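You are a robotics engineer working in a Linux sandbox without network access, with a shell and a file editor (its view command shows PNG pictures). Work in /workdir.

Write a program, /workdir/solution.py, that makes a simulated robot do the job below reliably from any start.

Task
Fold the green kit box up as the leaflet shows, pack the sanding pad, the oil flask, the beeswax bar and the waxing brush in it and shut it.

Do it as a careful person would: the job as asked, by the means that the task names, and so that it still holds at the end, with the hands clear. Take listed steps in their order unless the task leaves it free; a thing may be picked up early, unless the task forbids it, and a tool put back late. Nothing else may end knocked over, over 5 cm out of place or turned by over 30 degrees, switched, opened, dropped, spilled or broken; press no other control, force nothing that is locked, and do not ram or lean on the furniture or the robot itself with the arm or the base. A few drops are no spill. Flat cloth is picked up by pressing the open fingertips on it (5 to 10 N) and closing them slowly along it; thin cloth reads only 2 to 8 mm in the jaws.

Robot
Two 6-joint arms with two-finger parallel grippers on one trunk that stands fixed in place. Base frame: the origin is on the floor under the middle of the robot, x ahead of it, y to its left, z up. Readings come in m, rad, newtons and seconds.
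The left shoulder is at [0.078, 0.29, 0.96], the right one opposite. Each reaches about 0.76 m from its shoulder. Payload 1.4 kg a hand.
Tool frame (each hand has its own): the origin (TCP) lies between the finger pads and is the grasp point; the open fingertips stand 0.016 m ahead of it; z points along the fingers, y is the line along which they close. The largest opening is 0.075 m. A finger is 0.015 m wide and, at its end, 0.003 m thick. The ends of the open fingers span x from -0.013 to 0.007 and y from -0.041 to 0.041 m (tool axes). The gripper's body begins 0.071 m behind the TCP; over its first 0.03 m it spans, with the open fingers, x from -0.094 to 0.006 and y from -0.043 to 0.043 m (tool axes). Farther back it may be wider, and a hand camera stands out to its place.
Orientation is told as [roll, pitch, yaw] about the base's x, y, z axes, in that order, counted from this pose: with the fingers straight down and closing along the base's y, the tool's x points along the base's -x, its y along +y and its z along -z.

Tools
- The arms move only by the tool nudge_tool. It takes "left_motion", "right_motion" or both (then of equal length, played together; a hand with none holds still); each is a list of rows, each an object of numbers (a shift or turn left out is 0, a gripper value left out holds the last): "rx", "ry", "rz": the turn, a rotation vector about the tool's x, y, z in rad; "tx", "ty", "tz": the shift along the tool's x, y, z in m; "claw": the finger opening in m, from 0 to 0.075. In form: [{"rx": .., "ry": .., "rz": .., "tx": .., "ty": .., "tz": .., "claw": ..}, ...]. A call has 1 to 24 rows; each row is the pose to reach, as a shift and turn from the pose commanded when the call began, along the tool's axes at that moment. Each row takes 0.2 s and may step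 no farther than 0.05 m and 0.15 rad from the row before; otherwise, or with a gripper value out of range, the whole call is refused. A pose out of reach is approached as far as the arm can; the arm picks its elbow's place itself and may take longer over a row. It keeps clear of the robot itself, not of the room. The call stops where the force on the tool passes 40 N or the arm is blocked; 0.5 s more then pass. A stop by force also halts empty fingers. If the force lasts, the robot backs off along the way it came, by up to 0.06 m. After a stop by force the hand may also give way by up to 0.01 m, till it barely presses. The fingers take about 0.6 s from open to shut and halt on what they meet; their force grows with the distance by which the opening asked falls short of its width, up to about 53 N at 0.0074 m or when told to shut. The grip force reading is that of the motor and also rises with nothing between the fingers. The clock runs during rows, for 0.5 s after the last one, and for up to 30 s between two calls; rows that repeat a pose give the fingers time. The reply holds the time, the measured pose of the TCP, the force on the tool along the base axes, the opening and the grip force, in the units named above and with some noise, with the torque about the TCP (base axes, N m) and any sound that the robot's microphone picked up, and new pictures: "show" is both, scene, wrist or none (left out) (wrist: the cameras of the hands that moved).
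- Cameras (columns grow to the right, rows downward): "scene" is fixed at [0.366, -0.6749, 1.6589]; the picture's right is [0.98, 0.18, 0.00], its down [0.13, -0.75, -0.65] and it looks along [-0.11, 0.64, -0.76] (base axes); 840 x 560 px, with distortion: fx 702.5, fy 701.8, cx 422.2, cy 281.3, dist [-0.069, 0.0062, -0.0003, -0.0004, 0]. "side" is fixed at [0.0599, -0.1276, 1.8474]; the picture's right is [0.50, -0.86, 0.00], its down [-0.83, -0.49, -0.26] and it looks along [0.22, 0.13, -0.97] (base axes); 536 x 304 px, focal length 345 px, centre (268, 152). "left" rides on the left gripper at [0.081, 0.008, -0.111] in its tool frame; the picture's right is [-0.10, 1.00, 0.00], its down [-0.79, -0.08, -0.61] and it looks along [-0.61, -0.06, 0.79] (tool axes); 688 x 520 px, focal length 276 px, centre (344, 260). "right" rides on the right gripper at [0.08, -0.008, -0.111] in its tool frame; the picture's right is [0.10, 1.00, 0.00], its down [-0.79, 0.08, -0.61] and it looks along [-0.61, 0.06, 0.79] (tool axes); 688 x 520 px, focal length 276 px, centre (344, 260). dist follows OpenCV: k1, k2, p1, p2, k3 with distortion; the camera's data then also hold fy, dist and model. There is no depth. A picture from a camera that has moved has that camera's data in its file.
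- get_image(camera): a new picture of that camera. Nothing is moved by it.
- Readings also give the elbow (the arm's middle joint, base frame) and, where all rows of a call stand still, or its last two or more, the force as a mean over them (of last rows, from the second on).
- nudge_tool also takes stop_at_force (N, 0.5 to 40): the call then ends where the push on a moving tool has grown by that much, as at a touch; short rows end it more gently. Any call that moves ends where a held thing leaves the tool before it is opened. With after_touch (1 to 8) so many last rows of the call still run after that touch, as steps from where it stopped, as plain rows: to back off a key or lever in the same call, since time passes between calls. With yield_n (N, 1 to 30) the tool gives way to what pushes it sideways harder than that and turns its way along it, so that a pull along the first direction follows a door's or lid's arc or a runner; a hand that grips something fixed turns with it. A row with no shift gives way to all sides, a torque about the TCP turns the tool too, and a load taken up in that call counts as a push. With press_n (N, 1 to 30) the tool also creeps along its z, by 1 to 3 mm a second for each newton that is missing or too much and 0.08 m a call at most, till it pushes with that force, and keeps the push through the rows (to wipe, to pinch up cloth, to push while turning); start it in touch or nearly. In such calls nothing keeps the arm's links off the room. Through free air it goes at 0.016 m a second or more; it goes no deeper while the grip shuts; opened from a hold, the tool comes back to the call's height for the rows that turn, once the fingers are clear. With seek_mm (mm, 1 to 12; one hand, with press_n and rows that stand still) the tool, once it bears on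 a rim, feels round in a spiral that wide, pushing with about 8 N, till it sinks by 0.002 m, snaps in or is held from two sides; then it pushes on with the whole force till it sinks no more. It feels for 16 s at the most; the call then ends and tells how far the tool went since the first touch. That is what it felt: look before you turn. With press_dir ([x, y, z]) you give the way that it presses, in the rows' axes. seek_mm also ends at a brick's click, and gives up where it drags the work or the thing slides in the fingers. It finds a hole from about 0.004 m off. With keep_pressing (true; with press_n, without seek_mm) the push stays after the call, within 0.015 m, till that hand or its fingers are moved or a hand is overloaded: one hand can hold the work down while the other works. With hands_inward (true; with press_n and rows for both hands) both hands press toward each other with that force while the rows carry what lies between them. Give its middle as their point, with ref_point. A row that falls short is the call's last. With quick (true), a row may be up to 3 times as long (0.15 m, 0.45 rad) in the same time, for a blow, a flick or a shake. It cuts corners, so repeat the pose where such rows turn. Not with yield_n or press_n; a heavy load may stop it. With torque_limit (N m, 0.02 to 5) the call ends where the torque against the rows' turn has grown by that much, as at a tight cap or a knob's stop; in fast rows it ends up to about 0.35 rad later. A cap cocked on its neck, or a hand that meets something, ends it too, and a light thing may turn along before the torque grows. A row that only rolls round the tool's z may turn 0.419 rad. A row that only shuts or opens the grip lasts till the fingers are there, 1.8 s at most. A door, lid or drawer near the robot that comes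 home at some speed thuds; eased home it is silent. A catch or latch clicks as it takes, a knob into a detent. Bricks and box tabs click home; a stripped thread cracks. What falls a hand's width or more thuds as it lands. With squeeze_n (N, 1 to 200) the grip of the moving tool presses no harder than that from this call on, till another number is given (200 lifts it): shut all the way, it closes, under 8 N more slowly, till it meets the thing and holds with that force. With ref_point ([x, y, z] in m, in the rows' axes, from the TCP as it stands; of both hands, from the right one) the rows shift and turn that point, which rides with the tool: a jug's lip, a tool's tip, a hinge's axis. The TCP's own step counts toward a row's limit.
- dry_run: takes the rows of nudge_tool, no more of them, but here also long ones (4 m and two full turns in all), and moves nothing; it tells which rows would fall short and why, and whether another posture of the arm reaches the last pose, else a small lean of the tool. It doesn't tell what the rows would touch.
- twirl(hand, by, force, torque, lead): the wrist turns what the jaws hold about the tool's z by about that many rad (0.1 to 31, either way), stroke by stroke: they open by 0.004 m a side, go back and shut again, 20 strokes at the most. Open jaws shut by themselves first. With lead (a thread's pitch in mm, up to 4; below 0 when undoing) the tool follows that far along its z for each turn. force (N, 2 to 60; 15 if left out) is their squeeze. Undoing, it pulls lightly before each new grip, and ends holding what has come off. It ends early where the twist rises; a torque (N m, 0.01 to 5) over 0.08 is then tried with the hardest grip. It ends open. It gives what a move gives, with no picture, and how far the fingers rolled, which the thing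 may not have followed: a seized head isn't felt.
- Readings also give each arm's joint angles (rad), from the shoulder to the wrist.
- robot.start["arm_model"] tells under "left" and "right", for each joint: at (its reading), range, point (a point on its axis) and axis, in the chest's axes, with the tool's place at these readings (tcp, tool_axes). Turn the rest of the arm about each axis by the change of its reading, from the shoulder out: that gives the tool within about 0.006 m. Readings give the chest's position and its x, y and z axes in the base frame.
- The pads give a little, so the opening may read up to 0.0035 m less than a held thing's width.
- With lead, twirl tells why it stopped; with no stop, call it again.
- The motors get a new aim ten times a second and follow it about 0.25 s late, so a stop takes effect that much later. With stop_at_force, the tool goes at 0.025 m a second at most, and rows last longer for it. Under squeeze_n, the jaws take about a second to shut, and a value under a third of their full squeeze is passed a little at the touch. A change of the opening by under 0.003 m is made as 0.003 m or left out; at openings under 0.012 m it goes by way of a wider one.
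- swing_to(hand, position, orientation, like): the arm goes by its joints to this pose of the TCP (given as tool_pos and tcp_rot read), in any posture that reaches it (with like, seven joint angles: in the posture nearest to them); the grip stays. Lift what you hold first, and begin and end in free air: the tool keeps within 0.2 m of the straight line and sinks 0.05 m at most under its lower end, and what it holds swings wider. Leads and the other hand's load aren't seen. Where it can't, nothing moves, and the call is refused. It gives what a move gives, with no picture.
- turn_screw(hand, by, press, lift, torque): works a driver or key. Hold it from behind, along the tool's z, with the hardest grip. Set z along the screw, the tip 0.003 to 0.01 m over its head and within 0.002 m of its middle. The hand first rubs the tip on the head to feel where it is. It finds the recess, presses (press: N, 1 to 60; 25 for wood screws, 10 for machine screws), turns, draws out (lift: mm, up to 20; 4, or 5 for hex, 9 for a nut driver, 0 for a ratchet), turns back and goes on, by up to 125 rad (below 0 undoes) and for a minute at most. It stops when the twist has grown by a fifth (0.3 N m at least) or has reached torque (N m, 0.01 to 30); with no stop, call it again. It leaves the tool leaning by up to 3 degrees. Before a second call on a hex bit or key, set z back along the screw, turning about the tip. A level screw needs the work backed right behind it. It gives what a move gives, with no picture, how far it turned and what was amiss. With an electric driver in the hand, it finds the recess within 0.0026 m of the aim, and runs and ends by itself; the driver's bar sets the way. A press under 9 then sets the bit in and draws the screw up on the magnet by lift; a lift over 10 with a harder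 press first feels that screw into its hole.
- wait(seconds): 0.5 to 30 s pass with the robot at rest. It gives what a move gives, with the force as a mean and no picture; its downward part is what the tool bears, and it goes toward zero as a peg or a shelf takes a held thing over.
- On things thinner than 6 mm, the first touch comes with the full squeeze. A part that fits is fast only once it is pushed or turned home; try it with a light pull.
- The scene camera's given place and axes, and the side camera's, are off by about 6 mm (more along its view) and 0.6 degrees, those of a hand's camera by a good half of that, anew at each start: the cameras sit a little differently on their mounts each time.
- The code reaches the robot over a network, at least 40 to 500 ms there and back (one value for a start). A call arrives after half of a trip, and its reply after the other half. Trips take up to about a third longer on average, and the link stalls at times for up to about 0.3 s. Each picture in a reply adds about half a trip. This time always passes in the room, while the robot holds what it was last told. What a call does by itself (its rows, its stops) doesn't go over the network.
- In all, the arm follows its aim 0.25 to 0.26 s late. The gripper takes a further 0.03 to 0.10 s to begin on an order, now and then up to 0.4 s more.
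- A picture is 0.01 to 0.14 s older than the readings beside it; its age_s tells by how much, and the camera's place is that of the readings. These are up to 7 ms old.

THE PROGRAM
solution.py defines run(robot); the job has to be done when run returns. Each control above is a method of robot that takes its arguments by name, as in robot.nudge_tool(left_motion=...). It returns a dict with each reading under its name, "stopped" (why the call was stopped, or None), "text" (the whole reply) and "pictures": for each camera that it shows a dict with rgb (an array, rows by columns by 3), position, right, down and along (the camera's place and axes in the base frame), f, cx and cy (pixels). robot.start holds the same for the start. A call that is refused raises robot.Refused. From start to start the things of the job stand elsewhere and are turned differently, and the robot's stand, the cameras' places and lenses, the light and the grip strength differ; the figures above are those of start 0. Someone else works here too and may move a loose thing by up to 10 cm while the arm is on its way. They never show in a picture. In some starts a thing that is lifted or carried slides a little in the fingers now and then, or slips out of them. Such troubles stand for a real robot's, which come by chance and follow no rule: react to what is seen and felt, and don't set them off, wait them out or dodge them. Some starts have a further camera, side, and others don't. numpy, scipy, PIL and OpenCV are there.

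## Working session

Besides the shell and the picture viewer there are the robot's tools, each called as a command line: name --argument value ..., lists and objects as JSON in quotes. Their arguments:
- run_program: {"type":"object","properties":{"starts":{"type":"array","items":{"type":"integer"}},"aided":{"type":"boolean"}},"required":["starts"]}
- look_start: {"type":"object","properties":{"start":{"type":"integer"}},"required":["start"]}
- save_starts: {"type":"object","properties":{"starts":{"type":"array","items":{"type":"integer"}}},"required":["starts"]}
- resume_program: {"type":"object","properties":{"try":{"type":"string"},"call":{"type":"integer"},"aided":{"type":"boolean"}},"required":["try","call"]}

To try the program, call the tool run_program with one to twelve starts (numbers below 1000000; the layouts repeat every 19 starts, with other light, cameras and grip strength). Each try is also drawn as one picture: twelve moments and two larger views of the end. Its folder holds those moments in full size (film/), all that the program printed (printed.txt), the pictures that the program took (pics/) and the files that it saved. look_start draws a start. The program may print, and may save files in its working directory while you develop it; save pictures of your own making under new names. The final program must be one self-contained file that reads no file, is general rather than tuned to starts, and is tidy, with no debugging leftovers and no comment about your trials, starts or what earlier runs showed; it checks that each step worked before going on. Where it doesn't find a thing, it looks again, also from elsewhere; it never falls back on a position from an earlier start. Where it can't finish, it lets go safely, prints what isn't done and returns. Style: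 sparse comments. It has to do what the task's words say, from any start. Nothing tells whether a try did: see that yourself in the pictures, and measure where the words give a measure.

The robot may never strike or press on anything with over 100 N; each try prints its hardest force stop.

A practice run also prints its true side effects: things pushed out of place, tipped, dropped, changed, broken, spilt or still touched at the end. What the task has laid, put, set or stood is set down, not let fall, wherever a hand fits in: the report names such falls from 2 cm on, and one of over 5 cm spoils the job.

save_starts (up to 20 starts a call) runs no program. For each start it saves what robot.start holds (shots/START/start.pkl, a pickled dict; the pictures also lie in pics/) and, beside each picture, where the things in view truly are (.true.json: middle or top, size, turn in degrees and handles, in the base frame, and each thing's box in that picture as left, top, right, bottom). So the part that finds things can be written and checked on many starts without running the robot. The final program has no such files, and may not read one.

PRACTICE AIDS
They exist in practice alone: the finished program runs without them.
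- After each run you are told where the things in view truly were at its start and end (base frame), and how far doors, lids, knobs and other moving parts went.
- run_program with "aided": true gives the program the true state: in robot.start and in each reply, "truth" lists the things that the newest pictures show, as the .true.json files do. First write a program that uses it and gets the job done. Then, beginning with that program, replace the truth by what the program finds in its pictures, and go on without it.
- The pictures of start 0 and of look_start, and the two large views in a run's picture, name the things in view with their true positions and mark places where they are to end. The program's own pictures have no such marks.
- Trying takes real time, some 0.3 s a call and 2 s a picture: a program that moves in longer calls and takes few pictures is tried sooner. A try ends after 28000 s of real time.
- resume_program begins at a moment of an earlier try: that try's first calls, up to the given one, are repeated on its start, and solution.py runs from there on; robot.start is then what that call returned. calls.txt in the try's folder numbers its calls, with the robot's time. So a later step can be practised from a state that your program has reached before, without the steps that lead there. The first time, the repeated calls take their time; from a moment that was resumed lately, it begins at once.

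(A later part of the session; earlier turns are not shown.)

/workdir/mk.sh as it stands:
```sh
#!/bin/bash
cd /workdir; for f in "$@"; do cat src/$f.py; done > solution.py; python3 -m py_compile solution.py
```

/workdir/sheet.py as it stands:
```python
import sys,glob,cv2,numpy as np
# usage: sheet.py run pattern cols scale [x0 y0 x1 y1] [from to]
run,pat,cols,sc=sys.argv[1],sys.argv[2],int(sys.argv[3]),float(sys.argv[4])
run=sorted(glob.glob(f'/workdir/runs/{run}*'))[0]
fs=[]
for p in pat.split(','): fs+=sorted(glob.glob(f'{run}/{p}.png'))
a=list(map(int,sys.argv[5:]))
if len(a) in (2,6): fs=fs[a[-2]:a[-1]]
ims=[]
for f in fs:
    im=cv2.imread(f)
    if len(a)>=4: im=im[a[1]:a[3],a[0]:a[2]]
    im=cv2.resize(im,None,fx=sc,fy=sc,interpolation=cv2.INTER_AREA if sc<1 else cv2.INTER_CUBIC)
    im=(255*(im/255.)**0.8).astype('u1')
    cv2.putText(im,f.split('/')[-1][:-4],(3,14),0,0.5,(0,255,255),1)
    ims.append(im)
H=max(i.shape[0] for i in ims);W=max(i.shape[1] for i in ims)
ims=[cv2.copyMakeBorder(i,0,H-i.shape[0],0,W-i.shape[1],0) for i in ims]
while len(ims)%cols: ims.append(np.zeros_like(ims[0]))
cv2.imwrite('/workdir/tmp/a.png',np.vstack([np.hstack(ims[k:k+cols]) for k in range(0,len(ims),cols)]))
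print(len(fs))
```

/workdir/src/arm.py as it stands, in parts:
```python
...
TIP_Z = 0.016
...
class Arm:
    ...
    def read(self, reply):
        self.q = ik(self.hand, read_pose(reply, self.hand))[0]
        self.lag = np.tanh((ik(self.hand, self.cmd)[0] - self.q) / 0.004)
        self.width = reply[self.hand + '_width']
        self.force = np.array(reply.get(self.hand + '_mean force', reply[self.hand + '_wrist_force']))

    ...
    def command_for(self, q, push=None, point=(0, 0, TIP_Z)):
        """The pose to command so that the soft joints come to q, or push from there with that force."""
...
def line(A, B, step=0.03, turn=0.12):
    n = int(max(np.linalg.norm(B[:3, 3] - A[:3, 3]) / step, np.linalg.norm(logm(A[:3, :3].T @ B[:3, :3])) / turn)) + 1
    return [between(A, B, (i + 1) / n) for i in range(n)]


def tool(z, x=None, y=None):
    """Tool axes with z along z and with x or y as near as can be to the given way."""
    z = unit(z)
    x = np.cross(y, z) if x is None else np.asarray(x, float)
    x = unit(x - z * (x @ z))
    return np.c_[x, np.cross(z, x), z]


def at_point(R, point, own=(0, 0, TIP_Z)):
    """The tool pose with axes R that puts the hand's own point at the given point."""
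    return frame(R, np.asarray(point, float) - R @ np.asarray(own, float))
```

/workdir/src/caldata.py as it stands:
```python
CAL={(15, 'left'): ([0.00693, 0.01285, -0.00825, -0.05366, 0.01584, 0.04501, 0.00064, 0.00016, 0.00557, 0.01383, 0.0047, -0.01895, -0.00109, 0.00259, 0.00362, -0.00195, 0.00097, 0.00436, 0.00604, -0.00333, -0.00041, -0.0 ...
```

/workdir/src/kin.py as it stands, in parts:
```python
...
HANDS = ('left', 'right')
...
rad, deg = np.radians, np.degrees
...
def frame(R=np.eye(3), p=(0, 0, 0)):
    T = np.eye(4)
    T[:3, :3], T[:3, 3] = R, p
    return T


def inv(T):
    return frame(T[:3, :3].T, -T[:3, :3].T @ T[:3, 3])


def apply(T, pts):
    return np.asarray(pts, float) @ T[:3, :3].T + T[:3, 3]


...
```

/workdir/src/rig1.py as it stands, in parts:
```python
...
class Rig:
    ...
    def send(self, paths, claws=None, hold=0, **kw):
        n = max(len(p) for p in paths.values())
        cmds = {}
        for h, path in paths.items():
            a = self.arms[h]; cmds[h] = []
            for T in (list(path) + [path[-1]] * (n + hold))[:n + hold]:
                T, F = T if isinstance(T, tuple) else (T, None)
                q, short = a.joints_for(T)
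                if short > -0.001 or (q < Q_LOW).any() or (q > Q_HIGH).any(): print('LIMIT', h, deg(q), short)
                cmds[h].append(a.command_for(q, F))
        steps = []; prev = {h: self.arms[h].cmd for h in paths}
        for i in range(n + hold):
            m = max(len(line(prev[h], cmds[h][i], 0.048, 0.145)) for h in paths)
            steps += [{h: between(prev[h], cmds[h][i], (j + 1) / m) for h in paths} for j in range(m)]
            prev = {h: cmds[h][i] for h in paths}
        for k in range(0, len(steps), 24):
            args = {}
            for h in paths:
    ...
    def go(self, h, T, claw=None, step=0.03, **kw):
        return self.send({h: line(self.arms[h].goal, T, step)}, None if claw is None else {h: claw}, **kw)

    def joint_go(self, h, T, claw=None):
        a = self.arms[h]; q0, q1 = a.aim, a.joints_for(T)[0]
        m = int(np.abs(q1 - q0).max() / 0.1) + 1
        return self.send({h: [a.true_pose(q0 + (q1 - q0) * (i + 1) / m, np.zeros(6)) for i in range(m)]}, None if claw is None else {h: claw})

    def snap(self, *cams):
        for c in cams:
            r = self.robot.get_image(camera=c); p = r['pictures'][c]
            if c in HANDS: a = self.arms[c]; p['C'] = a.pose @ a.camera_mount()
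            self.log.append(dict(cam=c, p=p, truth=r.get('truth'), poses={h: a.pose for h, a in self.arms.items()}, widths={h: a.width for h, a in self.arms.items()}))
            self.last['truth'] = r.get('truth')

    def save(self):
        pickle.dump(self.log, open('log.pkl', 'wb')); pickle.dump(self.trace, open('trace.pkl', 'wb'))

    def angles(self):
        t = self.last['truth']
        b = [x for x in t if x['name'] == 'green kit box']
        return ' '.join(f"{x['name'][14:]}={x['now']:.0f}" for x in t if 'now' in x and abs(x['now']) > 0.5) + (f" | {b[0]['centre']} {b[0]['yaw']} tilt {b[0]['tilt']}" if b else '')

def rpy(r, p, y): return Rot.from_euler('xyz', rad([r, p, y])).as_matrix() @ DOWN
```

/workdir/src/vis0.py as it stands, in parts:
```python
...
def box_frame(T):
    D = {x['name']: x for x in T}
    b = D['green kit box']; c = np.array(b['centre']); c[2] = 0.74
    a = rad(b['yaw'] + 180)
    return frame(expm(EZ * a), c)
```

View /workdir/tmp/a.png

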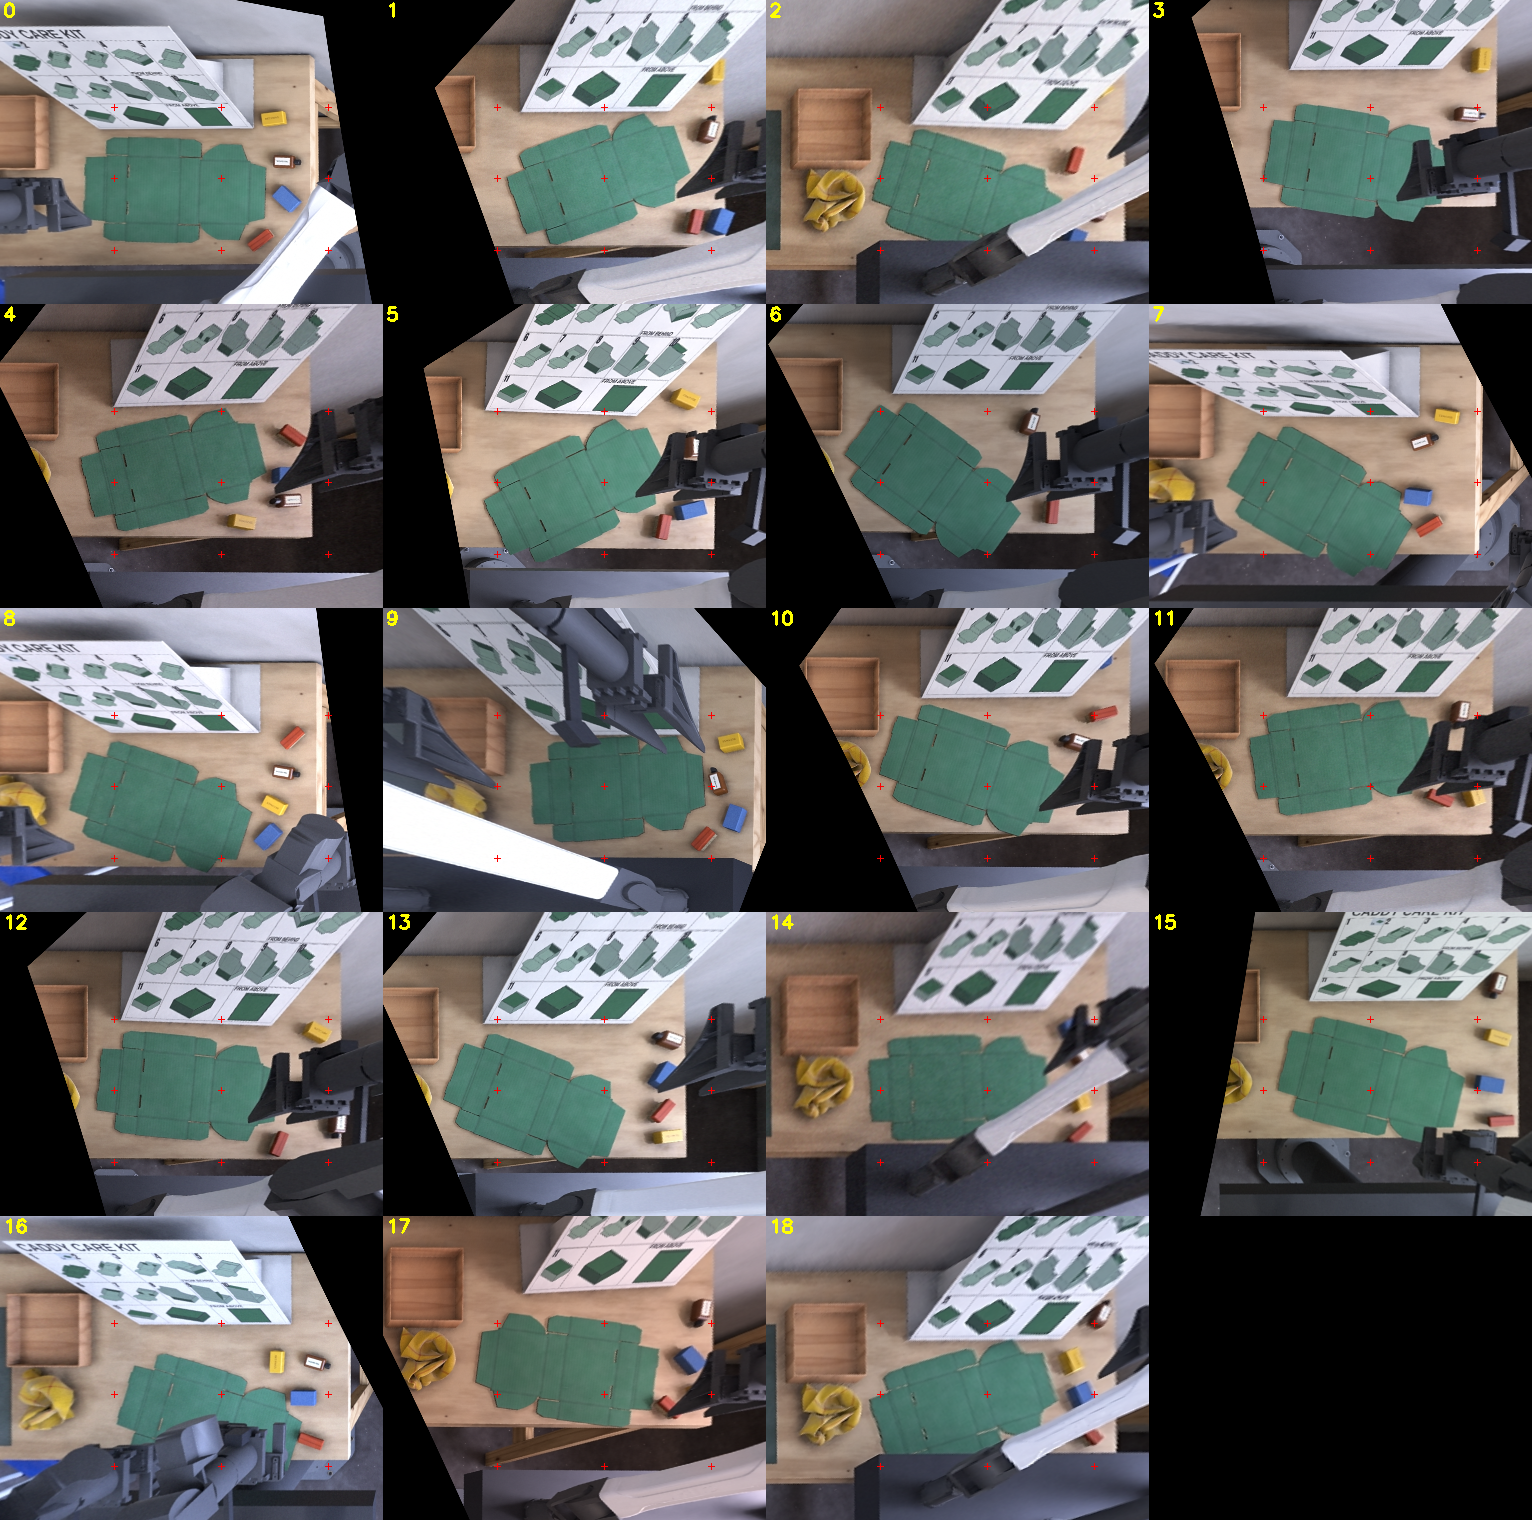

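```bash
cd /workdir; python3 - <<'E'
s=open('src/rig1.py').read()
s=s.replace("T, F = T if isinstance(T, tuple) else (T, None)","T, *F = T if isinstance(T, tuple) else (T, None)").replace("a.command_for(q, F))","a.command_for(q, *F))")
open('src/rig1.py','w').write(s)
E
cat > src/e3.py <<'E'

def run(robot):
    g = Rig(robot); S = 15
    for h in HANDS: g.arms[h].x, g.arms[h].mount = map(np.array, CAL[S, h])
    B = box_frame(robot.start['truth']); Bi = inv(B)
    L, Rr = g.arms['left'], g.arms['right']
    def tip(a, s=0): return apply(inv(B) @ a.pose, [0, s * a.width / 2, TIP_Z]) * 1000
    def rep(tag, a, s=0): print(tag, tip(a, s), tip(a, -s), 'F', a.force @ B[:3, :3], 'grip', g.last[a.hand + '_grip_force'], g.angles())
    V = lambda *v: B[:3, :3] @ np.array(v, float)
    def ang(n): return [x['now'] for x in g.last['truth'] if x['name'] == 'green kit box ' + n][0]
    g.go('left', frame(rpy(0,0,0), [0.28, 0.25, 0.92]), claw=0.075)
    RR = lambda al: tool([np.sin(rad(al)), 0, -np.cos(rad(al))], x=[0, 1, 0])
    R = RR(0)
    g.joint_go('left', B @ at_point(R, [0, 0.0, 0.06]))
    g.go('left', B @ at_point(R, [0, 0.0, 0.01]))
    T = at_point(R, [0, 0, 0.003])
    g.send({'left': [B @ T, (B @ T, V(0, 0, -5))]}, hold=1)
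    B2 = frame(np.eye(3), [0.385, 0.13, 0.74])
    g.send({'left': [(b @ T, V(0, 0, -5)) for b in line(B, B2, 0.01, 0.04)]}, hold=2); B = B2; rep('dragged', L, 1)
    g.go('left', B @ at_point(R, [0, 0.0, 0.04])); g.snap('scene')
    s = 1 if R[0, 1] > 0 else -1
    sq = 12
    for top in (15, 25, 35, 50, 65):
        B = box_frame(g.last['truth'])
        th0 = ang('left side')
        if th0 > 8: break
        w = 0.075
        R = RR(-2)
        g.go('left', B @ at_point(R, [0.149, 0.0, 0.03], (0, s * w / 2, TIP_Z)), w)
        g.go('left', B @ at_point(R, [0.149, 0.0, 0.010], (0, s * w / 2, TIP_Z)), hold=1)
        T = B @ at_point(R, [0.149, 0.0, 0.0003], (0, s * w / 2, TIP_Z))
        own = (0, -s * w / 2, TIP_Z)
        g.send({'left': [T, (T, V(0, 0, -6)), (T, V(0, 0, -16), (0, -s * 0.022, TIP_Z))]}, hold=1); rep('down', L, s)
        g.send({'left': [(T, V(0, 0, -16), (0, -s * 0.022, TIP_Z))]}, {'left': 0.0}, hold=6, squeeze_n=sq); rep('squeeze', L, s)
        pin = tip(L, -s) / 1000; pin[2] = 0.003; a = L.width - 0.053
        def at(th):
            ex, ez = a + 0.053 * np.cos(rad(th)), 0.053 * np.sin(rad(th))
            own = (0, -s * np.hypot(ex, ez) / 2, TIP_Z)
            return (B @ at_point(RR(deg(np.arctan2(ez, ex)) - 2), pin, own), V(0, 0, -16), own)
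        last = 0
        for t in (15, 25, 35, 50, 65):
            if t > top: break
            g.send({'left': [at(u) for u in np.arange(last + 5, t + 1, 5)]}); rep(f'th {t}', L, s); last = t
            if ang('left side') < 3: break
        ok = ang('left side') > 3
        g.snap('left')
        g.send({'left': [at(last)]}, {'left': 0.075}, hold=3); rep('open', L, s)
        T = at(last)[0]
        g.send({'left': [T, frame(T[:3, :3], T[:3, 3] + [0, 0, 0.02]), frame(T[:3, :3], T[:3, 3] + [0, 0, 0.05])]}); print('up', g.angles())
        if not ok: sq += 6
    g.last = robot.wait(seconds=10); print('wait', g.angles())
    g.snap('left', 'scene')
    g.save()
E
./mk.sh kin vis0 arm rig1 caldata e3
```

```text
(no output)
```

run_program --starts '[15]' --aided true

```text
start 15: the program ran to its end; ended at 97 s after 47 calls; force stops 2, the hardest at 40 N; side effects: none; picture: runs/009_start15/film.png
truly, at the start (base frame, m): green kit box middle [0.437, 0.067, 0.741], turned 166.0 degrees; sanding pad middle [0.413, -0.312, 0.749], turned 79.0 degrees; green kit box inside top [0.437, 0.066, 0.743], turned 166.0 degrees; oil flask middle [0.683, -0.333, 0.749], turned 162.0 degrees; beeswax bar middle [0.541, -0.334, 0.749], turned 72.0 degrees; waxing brush middle [0.314, -0.339, 0.749], turned -85.0 degrees; green kit box right back ear middle [0.298, -0.001, 0.741], turned to 0.0 degrees (shut 90.0, open 0.0); green kit box right lid wing middle [0.285, -0.1, 0.741], turned to 0.0 degrees (shut 90.0, open 0.0); green kit box right side middle [0.322, 0.096, 0.741], turned to 0.0 degrees (shut 90.0, open 0.0); green kit box lid flap middle [0.368, -0.211, 0.741], turned to 0.0 degrees (shut 90.0, open 0.0); green kit box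 back wall middle [0.413, -0.031, 0.741], turned to -0.0 degrees (shut 90.0, open 0.0); green kit box lid middle [0.39, -0.123, 0.741], turned to -0.0 degrees (shut 90.0, open 0.0); green kit box right front ear middle [0.347, 0.193, 0.741], turned to -0.0 degrees (shut 90.0, open 0.0); green kit box left lid wing middle [0.493, -0.152, 0.741], turned to 0.0 degrees (shut 90.0, open 0.0); green kit box left back ear middle [0.527, -0.058, 0.741], turned to 0.0 degrees (shut 90.0, open 0.0); green kit box front wall middle [0.461, 0.165, 0.741], turned to -0.0 degrees (shut 90.0, open 0.0)
truly, at the end (base frame, m): green kit box middle [0.404, 0.102, 0.741], turned 168.0 degrees; sanding pad middle [0.413, -0.312, 0.749], turned 79.0 degrees; green kit box inside top [0.404, 0.1, 0.743], turned 168.0 degrees; oil flask middle [0.683, -0.333, 0.749], turned 162.0 degrees; beeswax bar middle [0.541, -0.334, 0.749], turned 72.0 degrees; waxing brush middle [0.314, -0.339, 0.749], turned -85.0 degrees; green kit box left side middle [0.515, 0.079, 0.757], turned to 36.4 degrees (shut 90.0, open 0.0); green kit box left front ear middle [0.535, 0.177, 0.757], turned to 0.1 degrees (shut 90.0, open 0.0); green kit box left back ear middle [0.495, -0.019, 0.757], turned to 0.5 degrees (shut 90.0, open 0.0); green kit box front wall middle [0.425, 0.2, 0.742], turned to 0.3 degrees (shut 90.0, open 0.0); green kit box back wall middle [0.384, 0.003, 0.741], turned to 0.0 degrees (shut 90.0, open 0.0); green kit box wall top middle [0.431, 0.23, 0.742], turned to -0.1 degrees (shut 90.0, open 0.0); green kit box inner wall middle [0.437, 0.258, 0.742], turned to -0.1 degrees (shut 90.0, open 0.0); green kit box left lid wing middle [0.469, -0.115, 0.742], turned to 0.8 degrees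 (shut 90.0, open 0.0); green kit box right side middle [0.289, 0.125, 0.742], turned to 0.1 degrees (shut 90.0, open 0.0); green kit box lid middle [0.365, -0.091, 0.741], turned to 0.0 degrees (shut 90.0, open 0.0)
truly, parts that move: green kit box right back ear turns from 90 (shut) to 0 (open) degrees: 0 at the start, 0 to 0.1 on the way, 0.1 at the end; green kit box right lid wing turns from 90 (shut) to 0 (open) degrees: 0 at the start, 0 to 0 on the way, 0 at the end; green kit box right side turns from 90 (shut) to 0 (open) degrees: 0 at the start, 0 to 0.1 on the way, 0.1 at the end; green kit box lid flap turns from 90 (shut) to 0 (open) degrees: 0 at the start, 0 to 0 on the way, 0 at the end; green kit box back wall turns from 90 (shut) to 0 (open) degrees: -0 at the start, -0 to 0.4 on the way, 0 at the end; green kit box lid turns from 90 (shut) to 0 (open) degrees: -0 at the start, -0.1 to -0 on the way, 0 at the end; green kit box right front ear turns from 90 (shut) to 0 (open) degrees: -0 at the start, -0 to -0 on the way, 0 at the end; green kit box left lid wing turns from 90 (shut) to 0 (open) degrees: 0 at the start, 0 to 0.8 on the way, 0.8 at the end
5.6] grip 0.0 left side=6 left back ear=1 left lid wing=1 | [0.408, 0.104, 0.742] 169.0 tilt 0
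up left side=6 left back ear=1 left lid wing=1 | [0.406, 0.104, 0.742] 170.0 tilt 0
LIMIT left [-29.2  82.2  14.3  88.5   0.5  68.6] 0.006837991082659978
LIMIT left [-29.2  84.4  14.3  86.3   0.5  68.6] 0.004647735850169921
LIMIT left [-29.2  84.4  14.3  86.3   0.5  68.6] 0.004647735850169921
LIMIT left [-29.2  85.4  14.3  85.3   0.5  68.5] 0.0038591347809555088
LIMIT left [-29.2  85.4  14.3  85.3   0.5  68.5] 0.0038591347809555088
LIMIT left [-29.2  85.4  14.3  85.3   0.5  68.5] 0.0038591347809555088
LIMIT left [-29.2  85.4  14.3  85.3   0.5  68.5] 0.0038591347809555088
down [145.7  -5.2  -1.8] [71.5 -3.8  0.6] F [ 0.3 -0.7 18.9] grip 0.2 left side=7 left back ear=1 left lid wing=1 | [0.405, 0.104, 0.741] 170.0 tilt 0
LIMIT left [-29.2  85.4  14.3  85.3   0.5  68.5] 0.0038591347809555088
LIMIT left [-29.2  85.4  14.3  85.3   0.5  68.5] 0.0038591347809555088
LIMIT left [-29.2  85.4  14.3  85.3   0.5  68.5] 0.0038591347809555088
LIMIT left [-29.2  85.4  14.3  85.3   0.5  68.5] 0.0038591347809555088
LIMIT left [-29.2  85.4  14.3  85.3   0.5  68.5] 0.0038591347809555088
LIMIT left [-29.2  85.4  14.3  85.3   0.5  68.5] 0.0038591347809555088
LIMIT left [-29.2  85.4  14.3  85.3   0.5  68.5] 0.0038591347809555088
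squeeze [137.7  -5.9   1.3] [92.6 -5.   1.6] F [ 0.4 -0.7 19.3] grip 27.3 left side=12 front wall=1 left lid wing=1 | [0.398, 0.104, 0.741] 170.0 tilt 0
th 15 [183.9 -26.7  68.5] [145.1 -26.7  47.6] F [-3.4  1.7 23.4] grip 28.1 left side=33 front wall=1 left lid wing=1 | [0.398, 0.105, 0.741] 169.0 tilt 0
th 25 [165.5 -19.8  68.1] [130.  -20.4  42. ] F [ 2.1 -1.5 22.2] grip 28.1 left side=42 front wall=1 left lid wing=1 | [0.398, 0.105, 0.741] 169.0 tilt 0
th 35 [124.7  -3.7  36.6] [90.5 -3.4  8.9] F [-2.9  0.6 19. ] grip 28.3 left side=51 front wall=1 left lid wing=1 | [0.398, 0.105, 0.741] 169.0 tilt 0
th 50 [108.1  -4.1  42.5] [89.7 -3.7 14.5] F [-5.2  0.4 21. ] grip 13.4 left side=72 front wall=1 left lid wing=1 | [0.402, 0.103, 0.741] 169.0 tilt 0
STOP stopped in row 4 (left hand): the arm was blocked (hand on something outside); the commanded pose is now the measured one
open [127.3  -4.6  70.9] [89.8 -4.5  6.2] F [-4.1  0.6 19.6] grip 0.0 left side=36 front wall=1 left lid wing=1 | [0.402, 0.102, 0.741] 169.0 tilt 0
up left side=36 left lid wing=1 | [0.404, 0.102, 0.741] 168.0 tilt 0
wait left side=36 left lid wing=1 | [0.404, 0.102, 0.741] 168.0 tilt 0
```

```bash
cd /workdir; grep -v LIMIT runs/009_start15/printed.txt; python3 sheet.py 009 'pics/0[0-9][1-9]*,pics/0[1-9]0*' 3 0.6
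```

```text
dragged [ 51.  -15.4   6.7] [-23.8 -14.8   3. ] F [ 5.3 -5.   3.2] grip 0.0  | [0.408, 0.101, 0.741] 169.0 tilt 0
STOP stopped in row 3 (left hand): the force on the tool passed its limit at 40 N (the readings are from after the stop); the commanded pose is now the measured one
down [132.3   6.  -14. ] [57.5  5.7 -8.2] F [ 3.5 -1.7 -1.6] grip 0.2  | [0.407, 0.102, 0.741] 170.0 tilt 0
squeeze [145.3  -0.2   0.6] [77.8 -0.5  1.2] F [-0.6 -0.3 15.3] grip 14.7 left side=2 | [0.405, 0.102, 0.741] 170.0 tilt 0
th 15 [171.3 -17.8  57.1] [123.3 -18.   40.1] F [-3.8  0.8 19. ] grip 0.2  | [0.406, 0.102, 0.741] 170.0 tilt 0
open [147.8   1.5  15.8] [74.4  2.   1.6] F [-6.2  2.1 15.3] grip 0.1  | [0.407, 0.102, 0.741] 170.0 tilt 0
up  | [0.407, 0.102, 0.741] 170.0 tilt 0
down [155.4  -5.5   1.2] [80.5 -5.4  0.7] F [-0.8 -0.6 17. ] grip 0.1  | [0.407, 0.102, 0.741] 170.0 tilt 0
squeeze [133.2  -2.5  -2.4] [75.7 -2.4  0. ] F [-1.  -1.1 18.8] grip 14.6  | [0.408, 0.102, 0.741] 170.0 tilt 0
th 15 [121.3  -6.5   8.1] [93.8 -6.6  1.8] F [-0.8  0.7  9.7] grip 0.1 left side=1 | [0.41, 0.101, 0.741] 169.0 tilt 0
open [163.2  -5.9  24.4] [92.2 -6.2  1.9] F [ 1.3  0.7 10.3] grip 0.0 left side=1 | [0.411, 0.101, 0.741] 169.0 tilt 0
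up left side=1 | [0.406, 0.103, 0.741] 170.0 tilt 0
down [145.1   0.4 -13.8] [ 70.2   0.5 -10.8] F [ 1.7 -1.  14.6] grip 0.0 left side=1 | [0.406, 0.103, 0.741] 170.0 tilt 0
squeeze [145.2  -6.8   3.2] [105.3  -6.6   1.9] F [ 0.  -1.1 15.8] grip 22.1 left side=5 front wall=1 | [0.404, 0.103, 0.741] 170.0 tilt 0
th 15 [186.9 -26.1  48.9] [152.3 -26.4  30.4] F [ 5.1 -1.7 16.5] grip 22.4 left side=27 front wall=1 | [0.404, 0.103, 0.741] 170.0 tilt 0
STOP stopped in row 2 (left hand): the force on the tool passed its limit at 40 N (the readings are from after the stop); the commanded pose is now the measured one
th 25 [191.3 -30.1  78.8] [162.6 -31.1  58.4] F [-8.2  3.7  2.7] grip 0.0 left side=6 left back ear=1 left lid wing=1 | [0.407, 0.103, 0.741] 169.0 tilt 0
th 35 [137.2 -16.   35.2] [112.9 -16.1  11. ] F [ 1.5 -0.2 14.4] grip 0.0 left side=2 left back ear=1 left lid wing=1 | [0.406, 0.104, 0.744] 169.0 tilt 2
STOP stopped in row 4 (left hand): the arm was blocked (hand on something outside); the commanded pose is now the measured one
open [157.6 -10.7  60.7] [106.9 -10.2   6.3] F [ 0.5  0.5 15.6] grip 0.0 left side=6 left back ear=1 left lid wing=1 | [0.408, 0.104, 0.742] 169.0 tilt 0
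up left side=6 left back ear=1 left lid wing=1 | [0.406, 0.104, 0.742] 170.0 tilt 0
down [145.7  -5.2  -1.8] [71.5 -3.8  0.6] F [ 0.3 -0.7 18.9] grip 0.2 left side=7 left back ear=1 left lid wing=1 | [0.405, 0.104, 0.741] 170.0 tilt 0
squeeze [137.7  -5.9   1.3] [92.6 -5.   1.6] F [ 0.4 -0.7 19.3] grip 27.3 left side=12 front wall=1 left lid wing=1 | [0.398, 0.104, 0.741] 170.0 tilt 0
th 15 [183.9 -26.7  68.5] [145.1 -26.7  47.6] F [-3.4  1.7 23.4] grip 28.1 left side=33 front wall=1 left lid wing=1 | [0.398, 0.105, 0.741] 169.0 tilt 0
th 25 [165.5 -19.8  68.1] [130.  -20.4  42. ] F [ 2.1 -1.5 22.2] grip 28.1 left side=42 front wall=1 left lid wing=1 | [0.398, 0.105, 0.741] 169.0 tilt 0
th 35 [124.7  -3.7  36.6] [90.5 -3.4  8.9] F [-2.9  0.6 19. ] grip 28.3 left side=51 front wall=1 left lid wing=1 | [0.398, 0.105, 0.741] 169.0 tilt 0
th 50 [108.1  -4.1  42.5] [89.7 -3.7 14.5] F [-5.2  0.4 21. ] grip 13.4 left side=72 front wall=1 left lid wing=1 | [0.402, 0.103, 0.741] 169.0 tilt 0
STOP stopped in row 4 (left hand): the arm was blocked (hand on something outside); the commanded pose is now the measured one
open [127.3  -4.6  70.9] [89.8 -4.5  6.2] F [-4.1  0.6 19.6] grip 0.0 left side=36 front wall=1 left lid wing=1 | [0.402, 0.102, 0.741] 169.0 tilt 0
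up left side=36 left lid wing=1 | [0.404, 0.102, 0.741] 168.0 tilt 0
wait left side=36 left lid wing=1 | [0.404, 0.102, 0.741] 168.0 tilt 0
7
```

View /workdir/tmp/a.png

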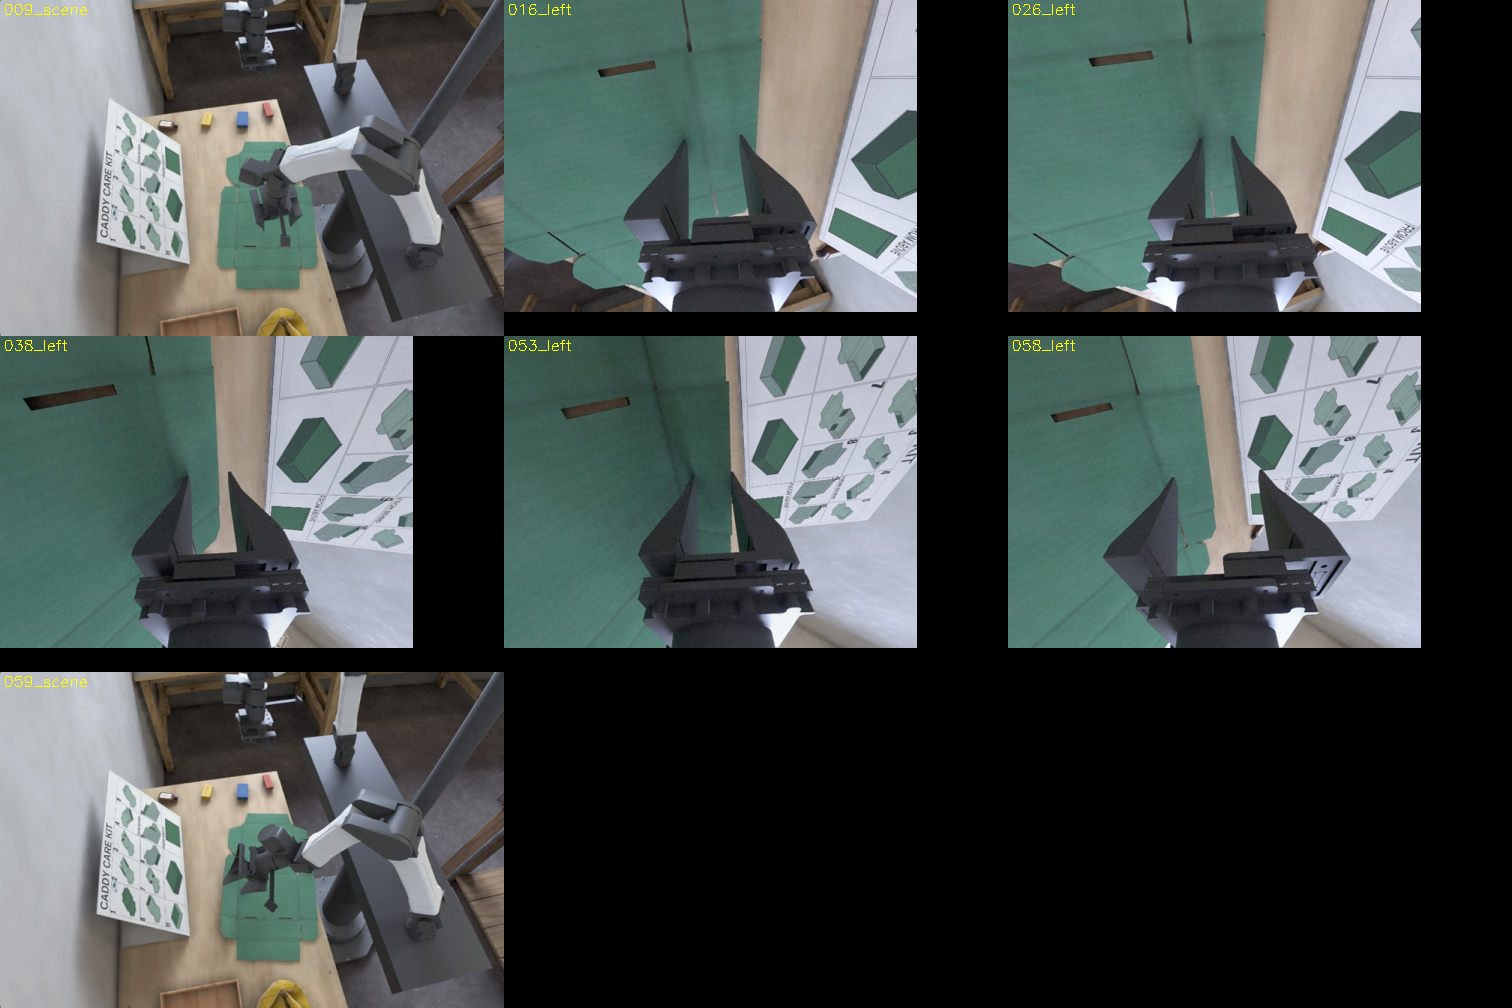

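```bash
cd /workdir; for r in runs/*; do echo $r $(stat -c %y $r/solution.py | cut -c12-19) $(stat -c %y $r/film.png | cut -c12-19) $(ls -t $r/pics/*.png | head -1 | xargs stat -c %y | cut -c12-19) $(ls -tr $r/pics/*.png | head -1 | xargs stat -c %y | cut -c12-19) $(tail -1 $r/calls.txt | cut -c1-60); done; head -20 runs/009_start15/calls.txt; nproc; free -g
```

```text
runs/002_start0 15:32:01 00:00:00 00:00:00 00:00:00 24 34.2 s get_image
runs/003_start15 15:35:22 00:00:00 00:00:00 00:00:00 85 244.0 s nudge_tool
runs/003_start9 15:35:23 00:00:00 00:00:00 00:00:00 84 254.9 s nudge_tool
runs/004_start15 15:49:45 00:00:00 00:00:00 00:00:00 52 83.3 s get_image
runs/005_start15 16:01:50 00:00:00 00:00:00 00:00:00 76 112.2 s get_image
runs/006_start15 16:07:16 00:00:00 00:00:00 00:00:00 60 82.2 s get_image
runs/007_start15 16:11:42 00:00:00 00:00:00 00:00:00 68 116.8 s get_image
runs/008_start15 16:16:32 00:00:00 00:00:00 00:00:00 34 56.5 s get_image
runs/009_start15 16:23:37 00:00:00 00:00:00 00:00:00 47 97.1 s get_image
1 2.8 s nudge_tool
2 6.5 s nudge_tool
3 7.6 s nudge_tool
4 9.0 s nudge_tool
5 12.0 s nudge_tool
6 13.1 s nudge_tool
7 13.3 s get_image
8 15.3 s nudge_tool
9 16.4 s nudge_tool
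10 17.7 s nudge_tool
11 20.1 s nudge_tool
12 21.9 s nudge_tool
13 22.2 s get_image
14 24.0 s nudge_tool
15 25.6 s nudge_tool
16 26.7 s nudge_tool
17 27.9 s nudge_tool
18 29.4 s nudge_tool
19 36.4 s nudge_tool
20 39.0 s nudge_tool
2
               total        used        free      shared  buff/cache   available
Mem:               3           0           3           0           0           3
Swap:              0           0           0
```

```bash
cd /workdir; ls runs/002_start0/pics/*.png; cat tmp/geo.py; python3 sheet.py 002 'pics/0*' 5 0.4
```

```text
runs/002_start0/pics/000_left.png
runs/002_start0/pics/000_right.png
runs/002_start0/pics/000_scene.png
runs/002_start0/pics/000_side.png
runs/002_start0/pics/003_left.png
runs/002_start0/pics/003_scene.png
runs/002_start0/pics/020_right.png
runs/002_start0/pics/020_scene.png
runs/002_start0/pics/022_right.png
runs/002_start0/pics/023_left.png
runs/002_start0/pics/025_right.png
runs/002_start0/pics/028_right.png
import json,glob,collections,numpy as np
acc=collections.defaultdict(lambda: collections.defaultdict(list))
for f in glob.glob('/workdir/shots/*/pics/*.true.json'):
    T=json.load(open(f))['things']
    b=T[0]; assert b['name']=='green kit box'
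    D={x['name']:x for x in T}
    c=np.array(b['centre'])
    l=np.array(D['green kit box lid']['centre'])-c
    ey=-l/np.linalg.norm(l); ex=np.array([ey[1],-ey[0],0]); R=np.c_[ex,ey,[0,0,1]]
    for x in T:
        if 'moves' in x:
            a=acc[x['name']]
            a['centre'].append(R.T@(x['centre']-c)); a['pivot'].append(R.T@(x['pivot']-c)); a['axis'].append(R.T@np.array(x['axis']))
            a['so'].append(x['shut_open'])
            if 'handles' in x: a['h'].append(R.T@(x['handles'][0]-c))
np.set_printoptions(precision=1,suppress=True)
for k,a in acc.items():
    print(k[14:], {q:(np.mean(v,0)*(1000 if q not in('axis','so') else 1)) for q,v in a.items()})
12
```

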